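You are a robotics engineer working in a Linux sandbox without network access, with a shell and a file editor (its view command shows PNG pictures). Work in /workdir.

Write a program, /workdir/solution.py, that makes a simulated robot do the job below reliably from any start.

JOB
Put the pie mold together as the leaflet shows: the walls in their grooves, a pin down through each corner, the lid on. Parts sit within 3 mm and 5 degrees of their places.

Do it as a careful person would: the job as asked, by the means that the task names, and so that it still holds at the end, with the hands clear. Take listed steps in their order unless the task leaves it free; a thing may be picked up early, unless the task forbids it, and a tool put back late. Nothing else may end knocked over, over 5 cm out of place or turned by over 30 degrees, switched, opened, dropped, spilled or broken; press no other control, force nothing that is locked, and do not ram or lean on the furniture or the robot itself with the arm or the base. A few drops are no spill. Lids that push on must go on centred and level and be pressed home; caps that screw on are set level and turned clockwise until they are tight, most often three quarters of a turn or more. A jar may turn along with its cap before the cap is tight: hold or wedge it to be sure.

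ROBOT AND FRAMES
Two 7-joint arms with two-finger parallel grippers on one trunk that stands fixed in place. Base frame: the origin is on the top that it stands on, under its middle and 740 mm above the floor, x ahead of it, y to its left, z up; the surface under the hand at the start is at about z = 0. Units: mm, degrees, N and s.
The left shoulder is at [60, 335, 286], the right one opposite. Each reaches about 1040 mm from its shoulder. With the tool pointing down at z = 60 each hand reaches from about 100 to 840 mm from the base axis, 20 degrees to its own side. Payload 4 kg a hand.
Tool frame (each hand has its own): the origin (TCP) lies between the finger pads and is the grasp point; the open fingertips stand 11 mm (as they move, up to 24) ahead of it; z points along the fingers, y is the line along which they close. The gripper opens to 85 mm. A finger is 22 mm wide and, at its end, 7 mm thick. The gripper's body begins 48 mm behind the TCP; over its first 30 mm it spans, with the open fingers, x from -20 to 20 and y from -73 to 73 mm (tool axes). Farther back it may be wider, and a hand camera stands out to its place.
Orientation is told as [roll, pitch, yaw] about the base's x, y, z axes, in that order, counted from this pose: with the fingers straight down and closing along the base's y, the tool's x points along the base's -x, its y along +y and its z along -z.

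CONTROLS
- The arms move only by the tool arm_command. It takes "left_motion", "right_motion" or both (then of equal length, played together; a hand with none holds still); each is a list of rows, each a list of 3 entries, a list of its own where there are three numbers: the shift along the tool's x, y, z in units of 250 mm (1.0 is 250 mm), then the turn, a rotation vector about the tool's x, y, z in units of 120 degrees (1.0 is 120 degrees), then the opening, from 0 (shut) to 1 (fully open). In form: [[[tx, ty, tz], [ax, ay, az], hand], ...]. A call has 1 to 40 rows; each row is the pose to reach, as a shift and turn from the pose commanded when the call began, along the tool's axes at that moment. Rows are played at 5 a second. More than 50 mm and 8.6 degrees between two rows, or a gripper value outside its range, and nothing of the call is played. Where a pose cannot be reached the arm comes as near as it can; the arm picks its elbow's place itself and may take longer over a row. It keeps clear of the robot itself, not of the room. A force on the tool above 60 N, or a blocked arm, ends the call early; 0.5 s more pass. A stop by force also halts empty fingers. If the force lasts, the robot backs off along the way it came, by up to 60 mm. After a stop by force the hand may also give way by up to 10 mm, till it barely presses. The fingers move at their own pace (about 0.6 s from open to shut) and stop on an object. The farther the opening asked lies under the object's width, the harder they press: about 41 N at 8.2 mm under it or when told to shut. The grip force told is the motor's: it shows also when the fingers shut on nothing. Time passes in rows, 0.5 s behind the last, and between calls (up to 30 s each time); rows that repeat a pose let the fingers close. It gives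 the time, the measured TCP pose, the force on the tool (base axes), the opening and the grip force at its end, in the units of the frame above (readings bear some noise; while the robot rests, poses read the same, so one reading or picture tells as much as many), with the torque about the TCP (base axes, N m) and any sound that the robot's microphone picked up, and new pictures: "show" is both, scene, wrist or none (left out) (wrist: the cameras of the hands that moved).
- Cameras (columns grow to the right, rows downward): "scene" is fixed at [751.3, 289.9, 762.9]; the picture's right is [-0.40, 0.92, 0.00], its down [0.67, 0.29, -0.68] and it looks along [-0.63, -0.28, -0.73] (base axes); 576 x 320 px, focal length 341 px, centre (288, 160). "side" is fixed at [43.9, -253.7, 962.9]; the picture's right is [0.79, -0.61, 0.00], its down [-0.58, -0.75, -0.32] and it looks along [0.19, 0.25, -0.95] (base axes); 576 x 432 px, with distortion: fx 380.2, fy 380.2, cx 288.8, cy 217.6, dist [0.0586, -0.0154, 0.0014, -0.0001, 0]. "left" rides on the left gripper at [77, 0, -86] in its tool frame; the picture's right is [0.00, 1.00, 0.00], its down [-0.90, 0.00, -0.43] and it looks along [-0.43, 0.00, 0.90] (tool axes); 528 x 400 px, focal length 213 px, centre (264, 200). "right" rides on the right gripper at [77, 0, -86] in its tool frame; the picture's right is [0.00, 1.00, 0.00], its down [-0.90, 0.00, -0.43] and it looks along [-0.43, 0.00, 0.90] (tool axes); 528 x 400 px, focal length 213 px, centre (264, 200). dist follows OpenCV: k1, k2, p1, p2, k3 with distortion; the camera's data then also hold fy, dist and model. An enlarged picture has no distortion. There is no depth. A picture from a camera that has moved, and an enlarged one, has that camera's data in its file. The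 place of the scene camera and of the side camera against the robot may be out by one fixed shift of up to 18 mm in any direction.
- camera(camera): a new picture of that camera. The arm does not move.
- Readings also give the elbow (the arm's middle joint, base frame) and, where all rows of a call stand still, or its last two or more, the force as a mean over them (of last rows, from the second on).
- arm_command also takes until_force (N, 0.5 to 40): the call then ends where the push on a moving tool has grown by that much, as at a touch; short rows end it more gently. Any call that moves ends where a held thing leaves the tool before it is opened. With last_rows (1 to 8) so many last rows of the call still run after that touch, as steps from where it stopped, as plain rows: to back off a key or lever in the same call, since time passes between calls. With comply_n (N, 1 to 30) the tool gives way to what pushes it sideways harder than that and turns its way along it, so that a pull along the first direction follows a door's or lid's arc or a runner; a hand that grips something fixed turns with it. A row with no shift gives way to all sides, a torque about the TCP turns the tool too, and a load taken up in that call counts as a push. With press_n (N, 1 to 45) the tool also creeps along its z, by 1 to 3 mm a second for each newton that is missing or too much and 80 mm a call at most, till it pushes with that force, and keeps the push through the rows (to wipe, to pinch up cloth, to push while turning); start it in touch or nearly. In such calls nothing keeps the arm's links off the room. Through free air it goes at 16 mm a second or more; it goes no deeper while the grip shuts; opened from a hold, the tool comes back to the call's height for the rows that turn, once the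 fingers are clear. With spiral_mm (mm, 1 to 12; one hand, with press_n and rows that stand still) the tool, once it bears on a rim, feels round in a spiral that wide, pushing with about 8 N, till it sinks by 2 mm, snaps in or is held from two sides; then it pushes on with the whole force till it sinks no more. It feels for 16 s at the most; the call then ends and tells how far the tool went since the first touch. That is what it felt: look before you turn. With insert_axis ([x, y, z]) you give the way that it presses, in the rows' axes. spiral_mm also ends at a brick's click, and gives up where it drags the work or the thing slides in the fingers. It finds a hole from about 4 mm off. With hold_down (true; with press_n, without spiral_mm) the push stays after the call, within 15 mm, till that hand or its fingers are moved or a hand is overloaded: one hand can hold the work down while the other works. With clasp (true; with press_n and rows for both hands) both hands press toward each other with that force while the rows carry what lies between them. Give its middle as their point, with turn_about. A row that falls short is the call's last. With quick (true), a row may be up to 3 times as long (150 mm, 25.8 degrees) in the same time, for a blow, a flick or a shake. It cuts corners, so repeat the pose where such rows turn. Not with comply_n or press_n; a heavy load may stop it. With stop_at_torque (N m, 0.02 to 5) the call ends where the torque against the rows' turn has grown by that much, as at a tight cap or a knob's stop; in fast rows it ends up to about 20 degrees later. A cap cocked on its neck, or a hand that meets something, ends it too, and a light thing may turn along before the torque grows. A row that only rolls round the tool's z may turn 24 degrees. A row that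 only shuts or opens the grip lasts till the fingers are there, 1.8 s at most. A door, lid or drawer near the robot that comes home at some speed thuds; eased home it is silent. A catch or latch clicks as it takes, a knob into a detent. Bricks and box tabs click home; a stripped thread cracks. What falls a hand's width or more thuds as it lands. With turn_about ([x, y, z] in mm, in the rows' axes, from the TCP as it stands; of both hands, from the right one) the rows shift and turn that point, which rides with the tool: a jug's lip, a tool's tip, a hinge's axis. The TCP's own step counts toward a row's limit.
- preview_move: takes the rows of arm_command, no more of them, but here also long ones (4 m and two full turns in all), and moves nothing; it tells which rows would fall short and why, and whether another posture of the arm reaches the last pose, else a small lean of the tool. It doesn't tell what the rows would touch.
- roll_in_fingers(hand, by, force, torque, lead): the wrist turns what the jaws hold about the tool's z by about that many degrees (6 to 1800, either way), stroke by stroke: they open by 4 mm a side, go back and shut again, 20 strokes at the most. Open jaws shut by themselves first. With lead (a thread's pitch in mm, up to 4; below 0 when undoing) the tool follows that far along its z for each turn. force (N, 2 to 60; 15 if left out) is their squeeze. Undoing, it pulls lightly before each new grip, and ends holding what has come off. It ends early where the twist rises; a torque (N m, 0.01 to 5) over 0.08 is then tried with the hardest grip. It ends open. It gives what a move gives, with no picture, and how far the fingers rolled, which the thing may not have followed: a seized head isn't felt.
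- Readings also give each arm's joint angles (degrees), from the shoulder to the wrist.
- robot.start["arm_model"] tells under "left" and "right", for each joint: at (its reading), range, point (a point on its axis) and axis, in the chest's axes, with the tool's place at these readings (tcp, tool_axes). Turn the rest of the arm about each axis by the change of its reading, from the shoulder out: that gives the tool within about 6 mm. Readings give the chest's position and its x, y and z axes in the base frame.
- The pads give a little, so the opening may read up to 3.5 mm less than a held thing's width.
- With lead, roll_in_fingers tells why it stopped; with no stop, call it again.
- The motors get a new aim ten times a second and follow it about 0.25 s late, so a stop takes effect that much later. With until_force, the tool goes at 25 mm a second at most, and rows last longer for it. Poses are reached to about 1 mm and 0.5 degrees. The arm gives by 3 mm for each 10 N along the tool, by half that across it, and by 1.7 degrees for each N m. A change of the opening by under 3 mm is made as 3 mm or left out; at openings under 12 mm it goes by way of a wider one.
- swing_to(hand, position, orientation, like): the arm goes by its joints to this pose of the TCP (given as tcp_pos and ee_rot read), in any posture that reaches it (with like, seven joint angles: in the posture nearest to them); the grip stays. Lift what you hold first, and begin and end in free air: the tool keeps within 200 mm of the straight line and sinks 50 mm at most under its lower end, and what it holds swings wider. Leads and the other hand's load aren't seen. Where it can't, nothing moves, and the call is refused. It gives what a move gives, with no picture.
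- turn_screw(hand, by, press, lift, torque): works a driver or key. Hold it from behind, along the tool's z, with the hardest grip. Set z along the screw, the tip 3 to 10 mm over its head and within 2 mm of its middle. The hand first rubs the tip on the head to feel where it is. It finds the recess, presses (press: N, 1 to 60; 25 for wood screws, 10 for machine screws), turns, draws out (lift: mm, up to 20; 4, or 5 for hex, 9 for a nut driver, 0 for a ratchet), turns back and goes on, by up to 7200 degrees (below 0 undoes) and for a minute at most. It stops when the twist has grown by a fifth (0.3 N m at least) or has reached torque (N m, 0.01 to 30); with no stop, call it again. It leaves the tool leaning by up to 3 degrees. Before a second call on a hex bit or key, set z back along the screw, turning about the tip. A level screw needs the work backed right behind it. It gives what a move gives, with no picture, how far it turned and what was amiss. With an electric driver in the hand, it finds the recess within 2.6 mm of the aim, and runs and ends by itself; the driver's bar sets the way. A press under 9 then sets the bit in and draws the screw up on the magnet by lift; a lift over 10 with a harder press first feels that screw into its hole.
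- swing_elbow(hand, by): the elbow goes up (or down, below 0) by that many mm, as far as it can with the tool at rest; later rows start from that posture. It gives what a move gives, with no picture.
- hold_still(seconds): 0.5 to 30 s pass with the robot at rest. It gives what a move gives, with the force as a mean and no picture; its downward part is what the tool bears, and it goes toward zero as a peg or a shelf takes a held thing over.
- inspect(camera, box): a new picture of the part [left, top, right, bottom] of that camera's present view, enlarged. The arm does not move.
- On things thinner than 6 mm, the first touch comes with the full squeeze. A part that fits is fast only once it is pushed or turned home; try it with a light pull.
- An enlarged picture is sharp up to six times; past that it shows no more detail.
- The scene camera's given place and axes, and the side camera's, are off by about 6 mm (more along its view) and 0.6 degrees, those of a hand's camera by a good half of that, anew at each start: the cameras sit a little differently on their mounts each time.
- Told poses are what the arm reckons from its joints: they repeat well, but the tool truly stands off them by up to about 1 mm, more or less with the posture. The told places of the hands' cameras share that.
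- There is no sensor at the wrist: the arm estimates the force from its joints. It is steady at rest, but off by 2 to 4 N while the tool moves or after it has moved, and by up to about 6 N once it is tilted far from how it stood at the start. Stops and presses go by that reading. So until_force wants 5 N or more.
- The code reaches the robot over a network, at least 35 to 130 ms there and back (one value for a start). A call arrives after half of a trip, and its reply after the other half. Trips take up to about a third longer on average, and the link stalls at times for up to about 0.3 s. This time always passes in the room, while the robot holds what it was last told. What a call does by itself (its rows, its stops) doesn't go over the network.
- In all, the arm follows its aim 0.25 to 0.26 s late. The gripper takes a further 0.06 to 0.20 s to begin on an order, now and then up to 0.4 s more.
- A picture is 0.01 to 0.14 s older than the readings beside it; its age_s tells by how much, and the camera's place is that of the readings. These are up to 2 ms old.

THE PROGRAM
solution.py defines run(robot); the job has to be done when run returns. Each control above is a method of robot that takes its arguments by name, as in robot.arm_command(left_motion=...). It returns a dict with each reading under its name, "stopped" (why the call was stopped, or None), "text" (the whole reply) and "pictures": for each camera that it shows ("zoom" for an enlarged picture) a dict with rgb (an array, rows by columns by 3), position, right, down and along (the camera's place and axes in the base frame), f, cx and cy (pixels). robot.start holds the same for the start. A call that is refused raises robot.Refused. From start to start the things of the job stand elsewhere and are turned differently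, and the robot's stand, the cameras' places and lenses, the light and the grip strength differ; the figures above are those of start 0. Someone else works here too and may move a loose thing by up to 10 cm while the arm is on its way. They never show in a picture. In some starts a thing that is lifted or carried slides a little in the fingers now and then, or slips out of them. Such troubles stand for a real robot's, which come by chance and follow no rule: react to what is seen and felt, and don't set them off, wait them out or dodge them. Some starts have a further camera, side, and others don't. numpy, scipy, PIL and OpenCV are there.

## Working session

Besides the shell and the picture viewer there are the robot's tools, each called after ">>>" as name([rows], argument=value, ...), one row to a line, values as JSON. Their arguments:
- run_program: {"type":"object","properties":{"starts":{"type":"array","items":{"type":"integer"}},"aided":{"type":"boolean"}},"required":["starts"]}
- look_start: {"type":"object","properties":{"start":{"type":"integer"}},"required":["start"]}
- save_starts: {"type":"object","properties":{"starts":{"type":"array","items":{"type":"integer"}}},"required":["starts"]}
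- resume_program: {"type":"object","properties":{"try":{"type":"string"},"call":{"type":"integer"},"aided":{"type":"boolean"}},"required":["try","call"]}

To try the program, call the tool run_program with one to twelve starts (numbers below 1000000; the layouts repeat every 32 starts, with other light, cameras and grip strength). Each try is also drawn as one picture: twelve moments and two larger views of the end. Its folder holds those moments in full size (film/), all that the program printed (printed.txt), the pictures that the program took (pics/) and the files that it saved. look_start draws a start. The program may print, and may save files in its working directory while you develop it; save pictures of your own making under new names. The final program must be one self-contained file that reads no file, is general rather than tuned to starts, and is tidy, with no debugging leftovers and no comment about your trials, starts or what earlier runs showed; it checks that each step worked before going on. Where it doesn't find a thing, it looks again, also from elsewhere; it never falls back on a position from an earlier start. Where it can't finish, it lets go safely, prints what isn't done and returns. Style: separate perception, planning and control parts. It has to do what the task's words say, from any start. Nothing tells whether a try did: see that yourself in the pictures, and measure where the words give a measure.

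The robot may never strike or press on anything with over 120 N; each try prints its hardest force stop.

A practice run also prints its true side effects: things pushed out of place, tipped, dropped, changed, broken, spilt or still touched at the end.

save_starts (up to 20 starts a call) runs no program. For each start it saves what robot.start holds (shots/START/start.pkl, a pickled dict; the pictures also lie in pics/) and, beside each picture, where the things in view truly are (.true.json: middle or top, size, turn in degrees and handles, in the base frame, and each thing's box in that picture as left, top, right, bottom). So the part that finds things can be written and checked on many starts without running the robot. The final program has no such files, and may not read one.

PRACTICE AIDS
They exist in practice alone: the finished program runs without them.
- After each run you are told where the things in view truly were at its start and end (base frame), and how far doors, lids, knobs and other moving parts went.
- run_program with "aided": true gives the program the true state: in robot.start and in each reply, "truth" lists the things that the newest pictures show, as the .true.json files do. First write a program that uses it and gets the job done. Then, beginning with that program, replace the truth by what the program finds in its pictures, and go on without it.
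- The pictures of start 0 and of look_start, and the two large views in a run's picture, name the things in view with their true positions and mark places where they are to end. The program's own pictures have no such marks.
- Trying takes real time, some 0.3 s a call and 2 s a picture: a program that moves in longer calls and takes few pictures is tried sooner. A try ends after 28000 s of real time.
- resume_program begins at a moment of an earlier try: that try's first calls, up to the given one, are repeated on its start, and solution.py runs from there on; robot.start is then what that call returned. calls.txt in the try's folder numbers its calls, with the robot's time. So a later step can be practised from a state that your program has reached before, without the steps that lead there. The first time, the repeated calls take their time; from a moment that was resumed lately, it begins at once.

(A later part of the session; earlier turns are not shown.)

View /workdir/dev/m.png

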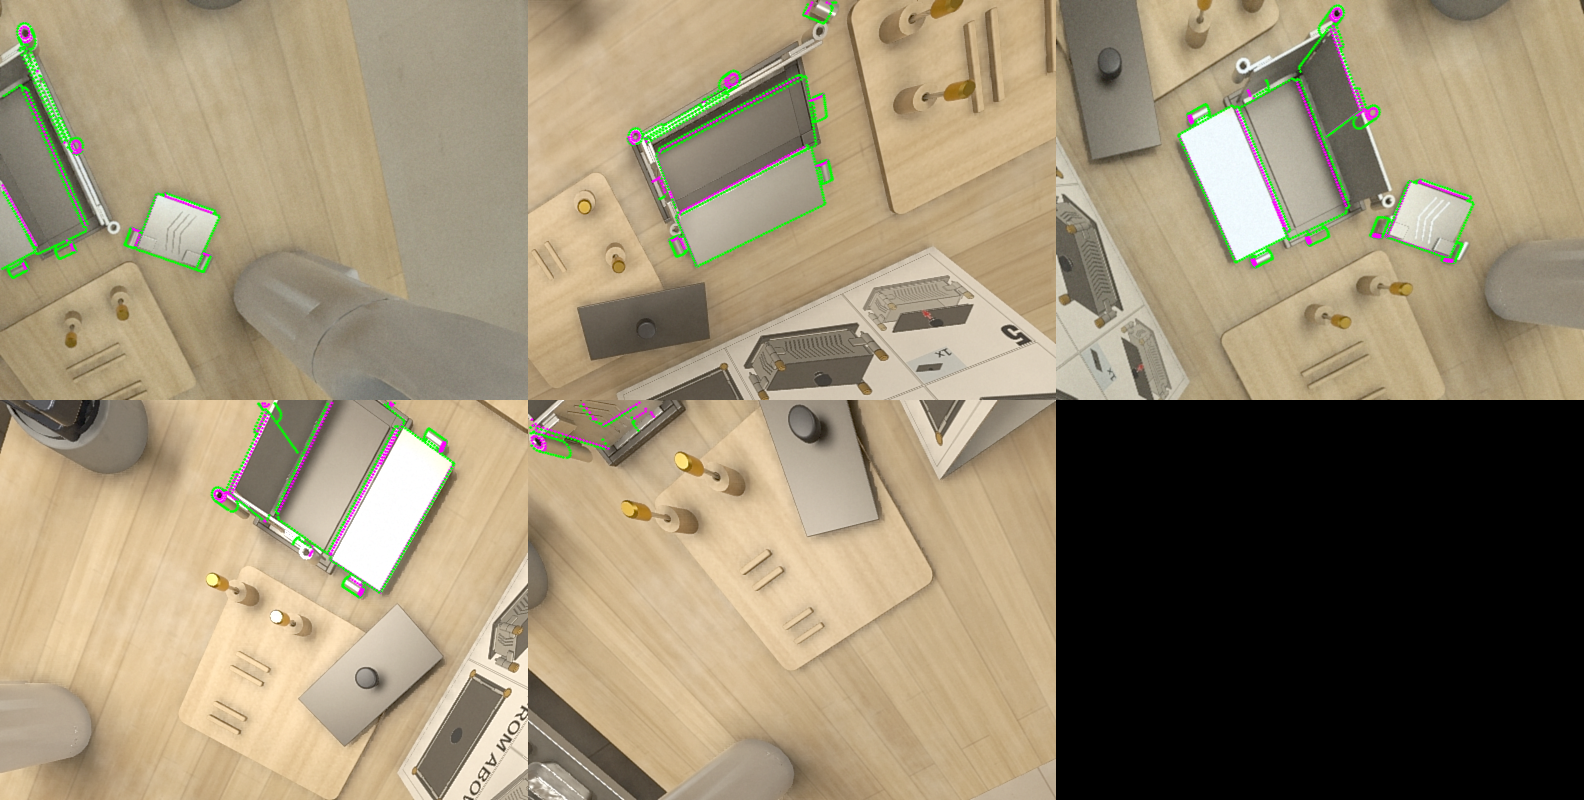

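```bash
cd /workdir; wc -l src/*.py; cat src/40_search.py
```

```text
    10 src/00_head.py
   209 src/10_geometry.py
   125 src/20_parts.py
   244 src/30_vision.py
   412 src/40_search.py
   208 src/45_table.py
    64 src/50_arm.py
   369 src/55_plan.py
   285 src/60_control.py
   499 src/70_job.py
    80 src/90_dev.py
  2505 total
# ======================================================================================
# Perception: searching the table for the parts
# ======================================================================================

RESTING_LEANS = {LID: (0,), LONG_WALL: (0, 95, -90), SHORT_WALL: (0, 95, -80)}
SURE_MATCH = {LID: 0.58, LONG_WALL: 0.43, SHORT_WALL: 0.43, PIN: 0.57}


def resting(shape, axes, floor):
    """The pose with these axes that has the shape's middle over the origin and its lowest point on floor."""
    middle = axes @ shape.centre
    return pose([-middle[0], -middle[1], floor - (shape.skeleton @ axes[2]).min()], axes)


def stances(shape):
    """The ways in which a part may stand or lie on the table or a board."""
    if shape is LEAFLET:
        return [pose(3 * Z, turn(X, -30))]
    if shape not in NAMES:
        return [np.eye(4)]
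    return [resting(shape, turn(X, lean), floor) for lean in RESTING_LEANS[shape] for floor in (0, BOARD_TOP)]


def odd_stances(shape):
    """The ways in which a dropped part may have come to rest against something, or on top of the mold."""
    tips = [turn(turn(Z, bearing) @ X, 28) for bearing in range(0, 180 if shape is LID else 360, 45)]
    faces = [turn(X, lean) for lean in RESTING_LEANS[shape]]
    return [resting(shape, tip @ face, BOARD_TOP) for face in faces for tip in tips] + [resting(shape, face, WALL_HEIGHT) for face in faces]


def level_edges(shape, stance, count=64):
    """An even choice of the level edges that show from above."""
    eyes = [apply(inverse(stance), [x, y, 450.0]) for x in (-150, 150) for y in (-150, 150)]
    points, along, _ = (np.concatenate(column) for column in zip(*map(shape.outline, eyes)))
    points, along = apply(stance, points), along @ stance[:3, :3].T
    level = np.flatnonzero((np.abs(along[:, 2]) < 0.3) & (points[:, 2] < 100))
    picked = level[np.linspace(0, len(level) - 1, count).astype(int)]
    return points[picked], along[picked]


def unexplained_edges(view, bodies):
    """The view's edge pixels, and their directions, that belong to none of the bodies."""
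    taken = np.zeros(view.size[::-1], np.uint8)
    for body in filter(view.may_see, bodies):
        _, pixels, normals, depth, _ = view.outline(body, bodies)
        reach = normals[:, ::-1] * [-0.6, 0.6] * (body.shape.spacing * view.focal / depth)[:, None]
        cv2.polylines(taken, np.stack([pixels - reach, pixels + reach], 1).round().astype(np.int32), False, 1, 3)
    pixels, tangents = view.edgels
    keep = taken[pixels[:, 1].astype(int), pixels[:, 0].astype(int)] == 0
    return pixels[keep], tangents[keep]


class Relief:
    """How well the views agree that a level edge runs there, in percent, cell by cell over a piece of the table."""

    CELL, STOREY = 3.0, 6.0

    def __init__(self, views, region, known):
        self.low, self.known = np.asarray(region[0], float), known
        self.size = np.ceil((region[1] - self.low) / self.CELL).astype(int)
        self.shots = {}
        for view in views:
            self.shots.setdefault(view.shot, {})[view] = unexplained_edges(view, known)
        self.levels = {}

    def level(self, storey):
        if storey not in self.levels:
            height = storey * self.STOREY
            coarse = np.maximum(self.size // 6, 2)
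            spots = np.dstack(np.meshgrid(*((np.arange(n) + 0.5) / n for n in coarse))) * self.size * self.CELL + self.low
            spots = np.insert(spots.reshape(-1, 2), 2, height, axis=1)
            large = [body for body in self.known if body.shape.bounds[1, 2] > 150]
            votes, voters = np.zeros((DIRECTIONS, *self.size[::-1]), np.float32), np.float32(1)
            for edges in self.shots.values():
                seen = np.any([view.sees(spots, large) for view in edges], 0).reshape(coarse[::-1])
                if seen.any():
                    seen = cv2.resize(seen.astype(np.float32), tuple(self.size))
                    votes += self._laid_out(edges, height) * seen
                    voters = voters + seen
            self.levels[storey] = np.round(100 * votes / voters).astype(np.int8)
        return self.levels[storey]

    def _laid_out(self, edges, height):
        """The edges of one shot on a level, less what their clutter would match by chance."""
        layers = np.zeros((DIRECTIONS, *self.size[::-1]), np.float32)
        for view, (pixels, tangents) in edges.items():
            points = view.on_level(pixels, height)[:, :2]
            along = view.on_level(pixels + tangents, height)[:, :2] - points
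            cells = np.round((points - self.low) / self.CELL).astype(int)
            inside = ((cells >= 0) & (cells < self.size)).all(1)
            for slack in (-0.3, 0.3):
                layers[direction_bin(along[inside], slack), cells[inside, 1], cells[inside, 0]] = 1
        for layer in layers:
            layer[:] = np.minimum(2.2 * cv2.GaussianBlur(layer, (0, 0), 1.0), 1)
            layer -= 0.7 * cv2.blur(layer, (13, 13))
        return layers

    def candidates(self, shape, stance, count):
        """The bodies, in a stance shifted and turned on the table, that fit the edges best."""
        points, along = level_edges(shape, stance)
        pad = int(np.abs(points[:, :2]).max() * 1.5 / self.CELL) + 1
        storeys = np.round(points[:, 2] / self.STOREY).astype(int)
        padded = {s: np.pad(self.level(s), ((0, 0), (pad, pad), (pad, pad))) for s in set(storeys)}
        yaws = np.arange(0, 180 if shape in (BASE, LID) else 360, np.clip(400 / shape.radius, 2, 7.5))
        fits = np.zeros((len(yaws), *self.size[::-1]), np.int16)
        for fit, yaw in zip(fits, yaws):
            axes = turn(Z, yaw)
            cells = np.round((points @ axes.T)[:, :2] / self.CELL).astype(int) + pad
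            for storey, direction, (x, y) in zip(storeys, direction_bin(along @ axes.T), cells):
                fit += padded[storey][direction, y:y + self.size[1], x:x + self.size[0]]
        found = []
        for _ in range(count):
            index, y, x = np.unravel_index(fits.argmax(), fits.shape)
            found.append(Body(shape, pose([*(self.low + self.CELL * np.array([x, y])), 0], turn(Z, yaws[index])) @ stance))
            near = int(0.4 * shape.radius / self.CELL)
            fits[(index + np.arange(-4, 5)) % len(yaws), max(y - near, 0):y + near, max(x - near, 0):x + near] = 0
        return found


def edge_match(views, bodies, tolerance, others=(), pivot=np.zeros(3), twists=np.zeros((1, 6)), count=80):
    """How well the bodies' outlines lie on edges, after each of the twists about the pivot."""
    axes = Rotation.from_rotvec(twists[:, 3:], degrees=True).as_matrix()
    found, total = np.zeros(len(twists)), len(bodies[0].shape.edges) / 8
    for view, body in itertools.product(views, bodies):
        points, _, normals, depth, weights = view.outline(body, others)
        if len(points) < 8:
            continue
        share = max(1.0, len(points) / count)
        picked = np.arange(0, len(points) - 0.5, share).astype(int)
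        back = inverse(view.shot.pose)
        local = (points[picked] - pivot) @ (back[:3, :3] @ axes).transpose(0, 2, 1) + apply(back, pivot + twists[:, :3])[:, None]
        pixels = np.clip(np.round(view.middle + view.focal * local[..., :2] / local[..., 2:]), 0, view.size - 1).astype(int)
        away = view.chamfer[direction_bin(normals[picked, ::-1] * [1, -1]), pixels[..., 1], pixels[..., 0]] / 4
        spread = np.maximum(tolerance * view.focal / depth[picked], 1.0)
        found += share * (1 / (1 + (away / spread) ** 2)) @ weights[picked]
        total += share * weights[picked].sum()
    return found / total


def shake_into_place(bodies, views, belief, tolerances, others=(), samples=200):
    """A random search that moves the bodies together and narrows down on the best match. Gives that match."""
    random = np.random.default_rng(0)
    cover, gone, pivot = belief.scatter @ belief.scatter.T, np.zeros(6), belief.pivot
    stiffness = belief.stiffness(pivot)
    for tolerance in tolerances:
        twists = random.multivariate_normal(np.zeros(6), cover, samples)
        twists[0] = 0
        match = edge_match(views, bodies, tolerance, others, pivot + gone[:3], twists)
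        stray = (((gone + twists) @ stiffness) * (gone + twists)).sum(1)
        best = twists[np.argsort(0.002 * stray - match)[:samples // 10]]
        step = np.average(best, 0, weights=1 / (1 + np.arange(len(best))))
        for body in bodies:
            body.pose = twisted_about(body.pose, step, pivot + gone[:3])
        cover, gone = 0.3 * cover + 0.7 * np.cov(best.T) + 0.3 * np.outer(step, step), gone + step
    return match.max()


def camera_error(views, tool):
    """How the camera truly sits against the place told for it, from views of the open fingers."""
    told, spreads = views[0].shot.pose, np.array([3, 3, 6, 0.35, 0.35, 0.35])
    fits = [Body(OPEN_FINGERS, shifted(tool, depth * told[:3, 2])) for depth in (-7, 0, 7)]
    for fingers in fits:
        shake_into_place([fingers], views, Belief(tool, spreads, told), np.geomspace(3, 0.4, 10), samples=400)
        adjust([fingers], views, Belief(tool, 3 * spreads, told), np.geomspace(0.6, 0.2, 8))
    best = max(fits, key=lambda fingers: edge_match(views, [fingers], 0.4)[0])
    return inverse(told) @ tool @ inverse(best.pose) @ told


def best_views(views, body, count, others=()):
    """The views that show the body largest, one from each shot."""
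    def worth(view):
        points = apply(body.pose, body.shape.skeleton[::max(1, len(body.shape.skeleton) // 20)])
        return view.sees(points, others).mean() ** 2 * view.focal / np.linalg.norm(view.eye - body.centre)

    ranked = sorted(((worth(view), i) for i, view in enumerate(views) if view.may_see(body)), reverse=True)
    chosen = {}
    for value, index in ranked:
        if value > 0.15 * ranked[0][0]:
            chosen.setdefault(views[index].shot, views[index])
    return list(chosen.values())[:count]


def overlap(first, second):
    """Whether two bodies claim the same room."""
    if np.linalg.norm(first.centre - second.centre) > first.shape.radius + second.shape.radius:
        return False
    inside = np.abs(apply(inverse(second.pose) @ first.pose, first.shape.skeleton) - second.shape.centre)
    return (inside < (second.shape.bounds[1] - second.shape.bounds[0]) / 2 + 2).all(1).mean() > 0.3


def lies_on(upper, lower):
    """Whether one part would be in the way of lifting another; if each seems to be, the higher one is."""
    def covers(first, second):
        cloud = second.cloud[(second.shape.cloud[:, 2] > PIN_SHAFT) | (second.shape is not PIN)]
        return first.hides(cloud + 2 * Z, second.centre + 1e4 * Z).mean() > 0.025

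    return upper is not lower and covers(upper, lower) and (upper.centre[2] > lower.centre[2] or not covers(lower, upper))


def distinct(bodies, count, rivals=1):
    """The first count of the bodies, with no more than rivals of them in the same room."""
    chosen = []
    for body in bodies:
        if len(chosen) < count and sum(overlap(body, other) for other in chosen) < rivals:
            chosen.append(body)
    return chosen


def before_leaflet(points, known):
    """Whether the points are neither a drawing on the leaflet nor beyond it, where the table ends."""
    return all((LEAFLET.distance(apply(inverse(other.pose), points)) < 5).mean() < 0.2
               and apply(inverse(level(other.pose)), points)[:, 1].max() < BACKDROP.bounds[0, 1]
               for other in known if other.shape is LEAFLET)


def plausible(body, known):
    """Whether the body rests on or near the table without cutting through it or the known bodies."""
    cloud = body.cloud
    cuts = [(other.shape.distance(apply(inverse(other.pose), cloud)) < min(-1.2, 2 - other.shape.spacing / 2)).mean()
            for other in known if other is not body and other.shape is not SOCKET and other.clearance(cloud) < 0]
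    return -12 < cloud[:, 2].min() < 92 and sum(cuts) < 0.03 and before_leaflet(cloud, known)


def shows_grey(views, body, others):
    """The share of a body that looks grey. Upright steel mirrors the wood, so only what lies flat is judged."""
    if body.shape not in (BASE, LID) and not (body.shape in WALLS and body.lean > 45):
        return 1.0
    points, shares = body.cloud[::11], []
    for view in best_views(views, body, 5, others):
        x, y = view.project(points[view.sees(points, others)])[0].round().astype(int).T
        shares += list(view.grey[y, x])
    return np.mean(shares) if shares else 0.0


def fit_load(load, pads, views, others, slides=()):
    """The load where views show it in the fingers. If slides are given, it may have slid down by one of them or tipped."""
    pin, spin, steady = load.shape is PIN, 3.0 if load.shape is LID else 0.2, len(slides) == 0
    across = unit(pads[:3, 1] * [1, 1, 0])
    upright = pose(pads[:3, 3], np.stack([np.cross(across, Z), across, Z], 1))

    def fit(slide, tip, along, down, pitch):
        body = Body(load.shape, twisted_about(load.pose, np.concatenate([-slide * Z, tip * across]), pads[:3, 3]))
        belief = Belief(body.pose, (0.1 if pin and not steady else along, 0.25, down, 0.3, 0.05 if pin else pitch, spin), upright)
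        adjust([body], views, belief, [*np.geomspace(1.6, 0.3, 7), 0.3, 0.25, 0.25], others, trust_size=not pin)
        body.match = edge_match(views, [body], 0.35, others, count=300)[0]
        return body

    if steady:
        return fit(0, 0, 1.5, 0.2, 0.3)
    held = fit(0, 0, 1.0, 0.7, 0.6)
    moved = [fit(slide, 0, 1.2, 6, 0.7) for slide in slides]
    moved += [fit(0, tip, 1.2, 2, 5) for tip in (-15, -10, -5, 5, 10, 15) if not pin]
    moved = [body for body in moved if (load.centre - body.centre)[2] < max(slides) + 3]
    best = max([held, *moved], key=lambda body: body.match)
    shift, swivel = np.linalg.norm(best.centre - held.centre), gap(best.pose, held.pose)[1]
    log("   load held %.2f" % held.match, "slid", [("%.2f" % b.match, "%.1f" % (b.centre - load.centre)[2]) for b in moved])  # DEV
    return best if shift > 2.5 or swivel > 2 or best.match > held.match + 0.04 else held


def fit_point(pin, pads, view):
    """Tips a held pin between the pads until its point lies where the view shows it."""
    axis, across = pin.pose[:3, 2], pads[:3, 1]
    across = across * np.sign(np.cross(across, axis) @ (view.eye - pin.centre))
    toward = np.cross(across, axis)
    point = pose(pin.pose[:3, 3], np.stack([toward, across, axis], 1))
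    points, along = apply(point, PIN_POINT.edges[:, :3]), PIN_POINT.edges[:, 3:6] @ point[:3, :3].T
    normals = unit(view.project(points + 0.1 * along)[0] - view.project(points)[0])[:, ::-1] * [-1, 1]
    twists = np.array([[0, 0, 0, *(tip * across + lean * toward)] for tip in np.arange(-10, 10, 0.1) for lean in np.arange(-1, 1.05, 0.1)])
    moved = (points - pads[:3, 3]) @ Rotation.from_rotvec(twists[:, 3:], degrees=True).as_matrix().transpose(0, 2, 1) + pads[:3, 3]
    strength = view.edge_strength(view.project(moved)[0], normals)
    sure = strength / (strength + 8 * view.grain)
    cone, right = PIN_POINT.edges[:, 0] > 0, PIN_POINT.edges[:, 1] > 0
    fits = np.prod([sure[:, chosen].mean(1) for chosen in (cone & right, cone & ~right, ~cone)], 0) ** (1 / 3)
    fits /= 1 + (np.linalg.norm(twists, axis=1) / 12) ** 2
    best = twists[fits.argmax()]
    log("   point %.1f %.1f %.2f" % (best[3:] @ across, best[3:] @ toward, fits.max()), "second %.2f" % fits[np.abs((twists - best)[:, 3:] @ across) > 1].max())  # DEV
    if fits.max() > 0.2:
        pin.pose = twisted_about(pin.pose, best, pads[:3, 3])


def fit_mouth(mouth, view, others):
    """Shifts the mouth of a bore, level with the table, onto its picture. Tells whether it shows there."""
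    belief = Belief(mouth.pose, (1.7, 1.7, 0.01, 0.01, 0.01, 0.01))
    shake_into_place([mouth], [view], belief, (1.0, 0.6, 0.4, 0.3), others)
    adjust([mouth], [view], belief, (0.4, 0.3, 0.2, 0.2), others)
    log("   bore", (mouth.pose - belief.anchor)[:2, 3].round(1), "%.2f" % edge_match([view], [mouth], 0.3, others)[0])  # DEV
    return edge_match([view], [mouth], 0.3, others)[0] > 0.35


def flipped(body):
    """The poses in which a wall fills the same room the other way round."""
    return [Body(body.shape, twisted_about(body.pose, np.concatenate([np.zeros(3), 180 * axis]), body.centre)) for axis in body.pose[:3, :3].T]


def rough_belief(body, wide=1.0):
    """How far a thing on the table may truly be from a rough pose."""
    across, spin = 3 * wide, 200 / body.shape.radius * wide
    if body.shape not in (*NAMES, LEAFLET):
        return Belief(level(body.pose), (across, across, 1.0, 0.25, 0.25, spin))
    if body.shape is PIN:
        head, sink = pose(apply(body.pose, PIN_HEAD_MIDDLE * Z)), body.pose[2, 3] - BOARD_TOP
        if body.lean < 30 and -15 < sink < 6:
            return Belief(shifted(body.pose, -sink * Z), (across, across, 0.1, 1.5, 1.5, 6), head)
        return Belief(body.pose, (across, across, across, 6, 6, 6), head)
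    lean = {LEAFLET: 0.7, LID: 2.5 + min(body.lean, 20) / 4}.get(body.shape, 6.0) * wide
    return Belief(body.pose, (across, across, across, lean, lean, spin), pose(body.centre))


def polish(body, views, others, belief=None, finest=1.0):
    """Fits a roughly placed body to the views and notes how well it matches."""
    belief = belief or rough_belief(body)
    views = best_views(views, body, 6, others) if len(views) > 4 else views
    shake_into_place([body], views, belief, np.geomspace(3.5, 1.3 * finest, 7), others)
    adjust([body], views, belief, finest * np.array([1.5, 1.2, 1, 1, 1]), others)
    body.match = edge_match(views, [body], 1.2 * finest, others)[0]
    return body


def right_way_round(body, views, others, finest=1.0):
    """The best fit of a wall among the ways round that it may be."""
    rivals = [polish(rival, views, others, finest=finest) for rival in flipped(body)] if body.shape in WALLS else []
    return max([body, *rivals], key=lambda rival: rival.match)


def search(shape, views, region, known, count=1, hints=(), phantoms=()):
    """Up to count bodies of this shape in the region, the likeliest first, leaving out the known ones.

    What looks like one of the phantoms, which a close look did not find, counts for less.
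    """
    def worth(body):
        doubts = sum(other.shape is shape and np.linalg.norm(other.centre - body.centre) < 8 for other in phantoms)
        return body.match * min(1, 0.3 + shows_grey(views, body, known)) - 0.1 * doubts

    def best(bodies, most, rivals=1):
        return distinct(sorted(bodies, key=worth, reverse=True), most, rivals)

    def fitted(guesses):
        guesses = [body for body in guesses if not any(overlap(body, other) for other in known)]
        for body in guesses:
            body.match = shake_into_place([body], best_views(views, body, 4, known), rough_belief(body), (3, 2), known, 120)
        guesses = [polish(body, views, known) for body in best(guesses, 3 + 3 * count, 2)]
        return [body for body in guesses if shape is LEAFLET or plausible(body, known)]

    if shape is PIN:
        fits = search_pins(views, region, known)
    else:
        relief = Relief(views, region, known)
        guesses = [body for stance in stances(shape) for body in relief.candidates(shape, stance, 12 if shape is LEAFLET else 2 + 2 * count)]
        fits = fitted(guesses + [Body(shape, hint.pose) for hint in hints if hint.shape is shape])
        if shape in NAMES and sum(worth(body) > SURE_MATCH[shape] for body in best(fits, count)) < count:
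            fits += fitted([body for stance in odd_stances(shape) for body in relief.candidates(shape, stance, 1 + count)])
    found = [right_way_round(body, views, known) for body in best(fits, count)]
    for body in found:
        body.match = worth(body)
    return found


def shows_brass(views, pin, others):
    """The share of the views in which the pin's head, where they can see it, looks like brass."""
    head = apply(pin.pose, [PIN_HEAD_MIDDLE * Z])
    shares = []
    for view in views:
        spots = head + 3.5 * np.array([X, -X, Y, -Y]) @ view.shot.pose[:3, :3].T
        x, y = view.project(spots[view.sees(spots, others)])[0].round().astype(int).T
        shares += list(view.brass[y, x])
    return np.mean(shares) if shares else 0.0


def brass_heads(views, region, known):
    """The middles of the pins' heads that at least two shots agree on, with their votes."""
    screens = [body for body in known if body.shape.bounds[1, 2] > 150]
    points = []
    for view in views:
        _, _, stats, middles = cv2.connectedComponentsWithStats(view.brass.astype(np.uint8))
        for area, middle in zip(stats[1:, cv2.CC_STAT_AREA], middles[1:]):
            line = np.array([view.on_level(middle, height) for height in range(4, 120, 2)])
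            size = area * (view.project(line[0])[1] / view.focal) ** 2
            if 50 < size < 1200 and view.sees(line[:1], screens)[0]:
                points.append(line)
    points = np.concatenate(points or [np.zeros((0, 3))])
    points = points[((points[:, :2] > region[0]) & (points[:, :2] < region[1])).all(1)]
    votes, voters = {}, {}
    for view in views:
        pixels, depth = view.project(points)
        seen = view.sees(points, screens + [body for body in known if body.shape in NAMES])
        x, y = np.clip(pixels.round(), 0, view.size - 1).astype(int).T
        inside = cv2.distanceTransform((view.brass | view.glare).astype(np.uint8), cv2.DIST_L2, 3)[y, x] * depth / view.focal
        votes[view.shot] = np.maximum(votes.get(view.shot, 0), seen * np.sqrt(np.minimum(inside / 6, 1)))
        voters[view.shot] = np.maximum(voters.get(view.shot, 0), seen)
    support = sum(votes.values()) / (sum(voters.values()) + 1.0) * (sum(vote > 0 for vote in votes.values()) >= 2)
    heads = []
    while len(points) and support.max() > 0.35:
        best = support.argmax()
        near = np.linalg.norm(points - points[best], axis=1) < 28
        heads.append((points[near & (support > 0.9 * support[best])].mean(0), support[best]))
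        support[near] = 0
    return heads


def search_pins(views, region, known):
    """All pins in the region, standing or lying, the likeliest first, leaving out the known ones."""
    pins = []
    for head, support in brass_heads(views, region, known):
        stands = [np.eye(3)] if head[2] > 40 else [turn(Z, yaw) @ turn(Y, 85) for yaw in range(0, 360, 10)]
        guesses = [Body(PIN, pose(head - PIN_HEAD_MIDDLE * axes[:, 2], axes)) for axes in stands]
        if before_leaflet(head[None], known) and not any(other.shape is PIN and other.clearance(head[None]) < 3 for other in known):
            near = best_views(views, guesses[0], 6, known)
            pin = max(guesses, key=lambda guess: edge_match(near, [guess], 2.5, known)[0])
            polish(pin, views, [*known, Body(SOCKET, pin.pose)] if pin.lean < 30 else known, rough_belief(pin, 0.4))
            pin.match = support
            pins.append(pin)
    return pins
```

```bash
cd /workdir; cat src/45_table.py
```

```text
# ======================================================================================
# Perception: what is known of the things on the table
# ======================================================================================

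TABLE_REGION = np.array([(-25.0, -500), (880, 620)])
LEAST_MATCH = {LEAFLET: 0.4, BASE: 0.3, LID: 0.45, LONG_WALL: 0.33, SHORT_WALL: 0.33, PIN: 0.43}
CLOSE_MATCH = {LID: 0.54, LONG_WALL: 0.38, SHORT_WALL: 0.38, PIN: 0.43}


class Table:
    """The mold's base, the parts that are in their places on it, the loose parts, and the obstacles."""

    def __init__(self, arm_roots):
        self.fixtures = [Body(ARM_FOOT, pose(root)) for root in arm_roots] + [Body(TRUNK, np.eye(4))]
        self.leaflet, self.base, self.clutter = None, None, None
        self.sockets, self.loose, self.phantoms, self.placed = [], [], [], {}

    @property
    def mold(self):
        return [self.base, *self.placed.values()] if self.base else []

    @property
    def due(self):
        """The kind of part whose turn it is, or None once all are in place."""
        return next((place.shape for place in PLACES if place not in self.placed), None)

    def bodies(self, *left_out):
        stand = [self.leaflet, Body(EASEL, level(self.leaflet.pose))] if self.leaflet else []
        return [body for body in (*self.fixtures, *stand, *self.sockets, *self.mold, *self.loose) if body not in left_out]

    def obstacles(self, *left_out):
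        """The bodies, and a screen behind the leaflet, where the table ends and furniture may stand."""
        return self.bodies(*left_out) + ([Body(BACKDROP, level(self.leaflet.pose))] if self.leaflet else [])

    def goal(self, place, spin=0.0):
        return self.base.pose @ place.pose @ pose(axes=turn(Z, spin))

    def target(self, place, spin):
        """The goal with the base taken to be level: a lean that the pictures seem to show is an error of the fit."""
        return shifted(level(self.base.pose), self.base.pose[2, 3] * Z) @ inverse(self.base.pose) @ self.goal(place, spin)

    def nearest_goal(self, place, part):
        return min((self.goal(place, spin) for spin in place.turns), key=lambda goal: gap(goal, part.pose)[1])

    def mouth(self, place):
        """Where a pin enters the upper knuckle on its way to this place, given how the short wall truly stands."""
        wall = next(self.placed[earlier] for earlier in place.footing if earlier.shape is SHORT_WALL)
        tops = apply(wall.pose, SHORT_WALL.knuckle_top * [[1, 1, 1], [-1, 1, 1]])
        top = min(tops, key=lambda top: np.linalg.norm(top - self.goal(place)[:3, 3]))
        return Body(KNUCKLE_MOUTH, pose((*top[:2], GROOVE_FLOOR + SHORT_WALL.knuckle_top[2])))

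    def open_places(self, shape):
        return [place for place in PLACES if place.shape is shape and place not in self.placed]

    def goals(self, shape):
        return [self.goal(place, spin) for place in self.open_places(shape) for spin in place.turns]

    def missing(self, shape, held=()):
        return max(0, len(self.open_places(shape)) - sum(part.shape is shape for part in (*self.loose, *held)))

    def in_the_way(self):
        """The loose parts that lie where the mold is to grow."""
        return [part for part in self.loose if Body(MOLD_ROOM, self.base.pose).clearance(part.cloud) < 4]

    def wanted(self):
        """The loose parts to take next: those in the mold's way, else those whose turn it is; but first what lies on them."""
        parts = self.in_the_way() or [part for part in self.loose if part.shape is self.due]
        covers = [other for other in self.loose if any(lies_on(other, part) for part in parts)]
        return [part for part in parts if not any(lies_on(other, part) for other in covers)] or covers

    def roughness(self, part):
        """How much of the table under the part showed edges in the last survey; infinite where the table may have ended."""
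        low, high = part.shape.bounds + [[-6], [6]]
        spread = np.stack(np.meshgrid(*(np.arange(a, b + 3, 4.0) for a, b in zip(low, high))), -1).reshape(-1, 3)
        x, y = np.round((apply(part.pose, spread)[:, :2] - TABLE_REGION[0]) / Relief.CELL).astype(int).T
        inside = min(x.min(), y.min()) >= 0 and x.max() < self.clutter.shape[1] and y.max() < self.clutter.shape[0]
        return self.clutter[y, x].mean() if inside else np.inf

    def free_sockets(self):
        return [socket for socket in self.sockets if all(socket.clearance(part.cloud) > -4 for part in self.loose)]

    # ---------------------------------------------------------------------------- the mold

    def locate_mold(self, views, others=(), spread=1.0, finest=1.0):
        """Fits the base with all that is on it. Gives how well they match."""
        others = [*self.bodies(), *others]
        for place, part in self.placed.items():
            part.pose = self.nearest_goal(place, part)
        belief = rough_belief(self.base, spread)
        shake_into_place(self.mold, views, belief, np.geomspace(3.5 * spread, 1.2 * finest, 7), others)
        adjust(self.mold, views, belief, finest * np.array([1.5, 1.2, 1]), others)
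        adjust([self.base], views, Belief(self.base.pose, (0.5, 0.5, 0.5, 0.1, 0.1, 0.3)), [finest] * 3, others)
        for part in self.placed.values():
            play = Belief(part.pose, (0.7, 0.7, 0.4, 0.7, 0.4, 0.4), part.pose)
            adjust([part], views, play, finest * np.array([1.5, 1.2, 1, 1, 1]), others)
        return edge_match(views, self.mold, 1.2 * finest, others)[0]

    def search_mold(self, views):
        """Looks all over the table for the base with what is on it."""
        shape = assembly(self.placed) if self.placed else BASE
        found = search(shape, views, TABLE_REGION, self.bodies(*self.mold), hints=self.mold and [Body(shape, self.base.pose)])
        log("  search mold", [(body.match, body.centre) for body in found])  # DEV
        if found and found[0].match > LEAST_MATCH[BASE]:
            place = found[0].pose
            if self.base and gap(place, self.base.pose)[1] > 90:
                place = place @ pose(axes=turn(Z, 180))
            for part in self.placed.values():
                part.pose = place @ inverse(self.base.pose) @ part.pose
            self.base = Body(BASE, place)

    def sits_in(self, place, part):
        """Whether the part is where it belongs. Pins, and what later parts hold in place, are given more slack."""
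        goal = Body(part.shape, self.nearest_goal(place, part))
        offset = part.centre - goal.centre
        rise = max(abs(offset[2]), 0 if part.shape is PIN else (part.corners - goal.corners)[:, 2].max())
        slack = 1.5 * (part.shape is PIN or any(place in later.footing for later in self.placed))
        log("  sits", descr(part), offset.round(1), round(rise, 1))  # DEV
        return np.linalg.norm(offset[:2]) < 3 + slack and rise < 2.6 + slack and part.lean < 8

    def unseat(self):
        """Counts the placed parts that lack their footing as loose."""
        for place in PLACES:
            if place in self.placed and not all(earlier in self.placed for earlier in place.footing):
                self.loose.append(self.placed.pop(place))

    def adopt(self):
        """Counts the loose parts on the base as placed, if all of them turn out to sit in their places."""
        parts, placed = self.in_the_way(), dict(self.placed)
        for place, part in itertools.product(PLACES, parts):
            free = place not in placed and all(earlier in placed for earlier in place.footing)
            near = part.shape is place.shape and gap(self.nearest_goal(place, part), part.pose)[0] < 8
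            if free and near and part.match > CLOSE_MATCH[part.shape] and self.sits_in(place, part):
                placed[place] = part
        if len(placed) == len(self.placed) + len(parts):
            self.placed, self.loose = placed, [part for part in self.loose if part not in parts]

    def give_up_places(self):
        """Counts all placed parts as loose, so that they are taken off again."""
        self.placed, self.loose = {}, [*self.loose, *self.placed.values()]

    def check_mold(self, views):
        """Fits each placed part on its own. Gives the places that are in doubt; a seated pin vouches for its two walls.

        Each shot is first brought into line with the mold, so that the arm's own errors drop out.
        """
        shots = {}
        for view in views:
            shots.setdefault(view.shot, []).append(view)
        for shot, own in shots.items():
            before = self.base.pose
            self.locate_mold(own, spread=0.6, finest=0.7)
            for earlier in itertools.takewhile(lambda other: other is not shot, shots):
                earlier.pose = self.base.pose @ inverse(before) @ earlier.pose
        for place, part in self.placed.items():
            goal = Body(part.shape, self.nearest_goal(place, part))
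            polish(part, views, self.bodies(), Belief(goal.pose, (1.5, 1.5, 2.5, 2, 2, 1), pose(goal.centre)), 0.7)
            if part.shape is PIN:
                part.match = min(part.match, shows_brass(views, part, self.bodies(part)))
        sure = [place for place, part in self.placed.items() if self.sits_in(place, part) and part.match >= CLOSE_MATCH[part.shape]]
        pinned = [wall for place in sure if place.shape is PIN for wall in place.footing]
        return [place for place in self.placed if place not in sure + pinned]

    # ---------------------------------------------------------------------------- the loose parts

    def find_leaflet(self, views):
        found = search(LEAFLET, views, TABLE_REGION, self.bodies())
        self.leaflet = found[0] if found and found[0].match > LEAST_MATCH[LEAFLET] else None

    def take_stock(self, views, held):
        """Finds the loose parts anew in views of the whole table, the sure ones first."""
        hints = [*self.loose, Body(LID, self.goal(PLACES[-1]))]
        self.sockets, self.loose = self.free_sockets(), []
        for least, shape in itertools.product((SURE_MATCH, LEAST_MATCH), (LID, PIN, LONG_WALL, SHORT_WALL)):
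            if self.missing(shape, held):
                found = search(shape, views, TABLE_REGION, self.bodies(), self.missing(shape, held), hints, self.phantoms)
                log("  find", [descr(body) for body in found])  # DEV
                self.loose += [body for body in found if body.match > least[shape]]
                self.note_sockets()
        edges = Relief(views, TABLE_REGION, self.bodies()).level(1).max(0) > 20
        things = (np.vstack([body.corners[:, :2] for body in self.bodies()]) - TABLE_REGION[0]) / Relief.CELL
        between = cv2.fillConvexPoly(np.zeros(edges.shape, np.uint8), cv2.convexHull(things.astype(np.int32)), 1)
        self.clutter = np.where(between, edges, np.inf)

    def note_sockets(self):
        """A pin that stands upright at a board's height stands in a socket."""
        self.sockets = self.free_sockets()
        for pin in self.loose:
            if pin.shape is PIN and pin.lean < 10 and abs(pin.pose[2, 3] - BOARD_TOP) < 3:
                self.sockets.append(Body(SOCKET, pose(apply(pin.pose, SOCKET_DEPTH * Z) - SOCKET_DEPTH * Z)))

    def refresh(self, part, views, finest=0.7):
        """Fits a loose part to close views. Tells whether it is still there."""
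        others = self.bodies(part)
        best = right_way_round(polish(Body(part.shape, part.pose), views, others, finest=finest), views, others, finest)
        if part.shape is PIN:
            best.match = shows_brass(views, best, others)
        log("  refresh", descr(best))  # DEV
        snap("refresh", views, [best], others)  # DEV
        if best.match > CLOSE_MATCH[part.shape]:
            part.pose, part.match = best.pose, best.match
        return best.match > CLOSE_MATCH[part.shape]

    def dismiss(self, part):
        """Notes that a loose part is not where it seemed."""
        self.sockets = self.free_sockets()
        self.loose.remove(part)
        self.note_sockets()
        self.phantoms.append(part)
```

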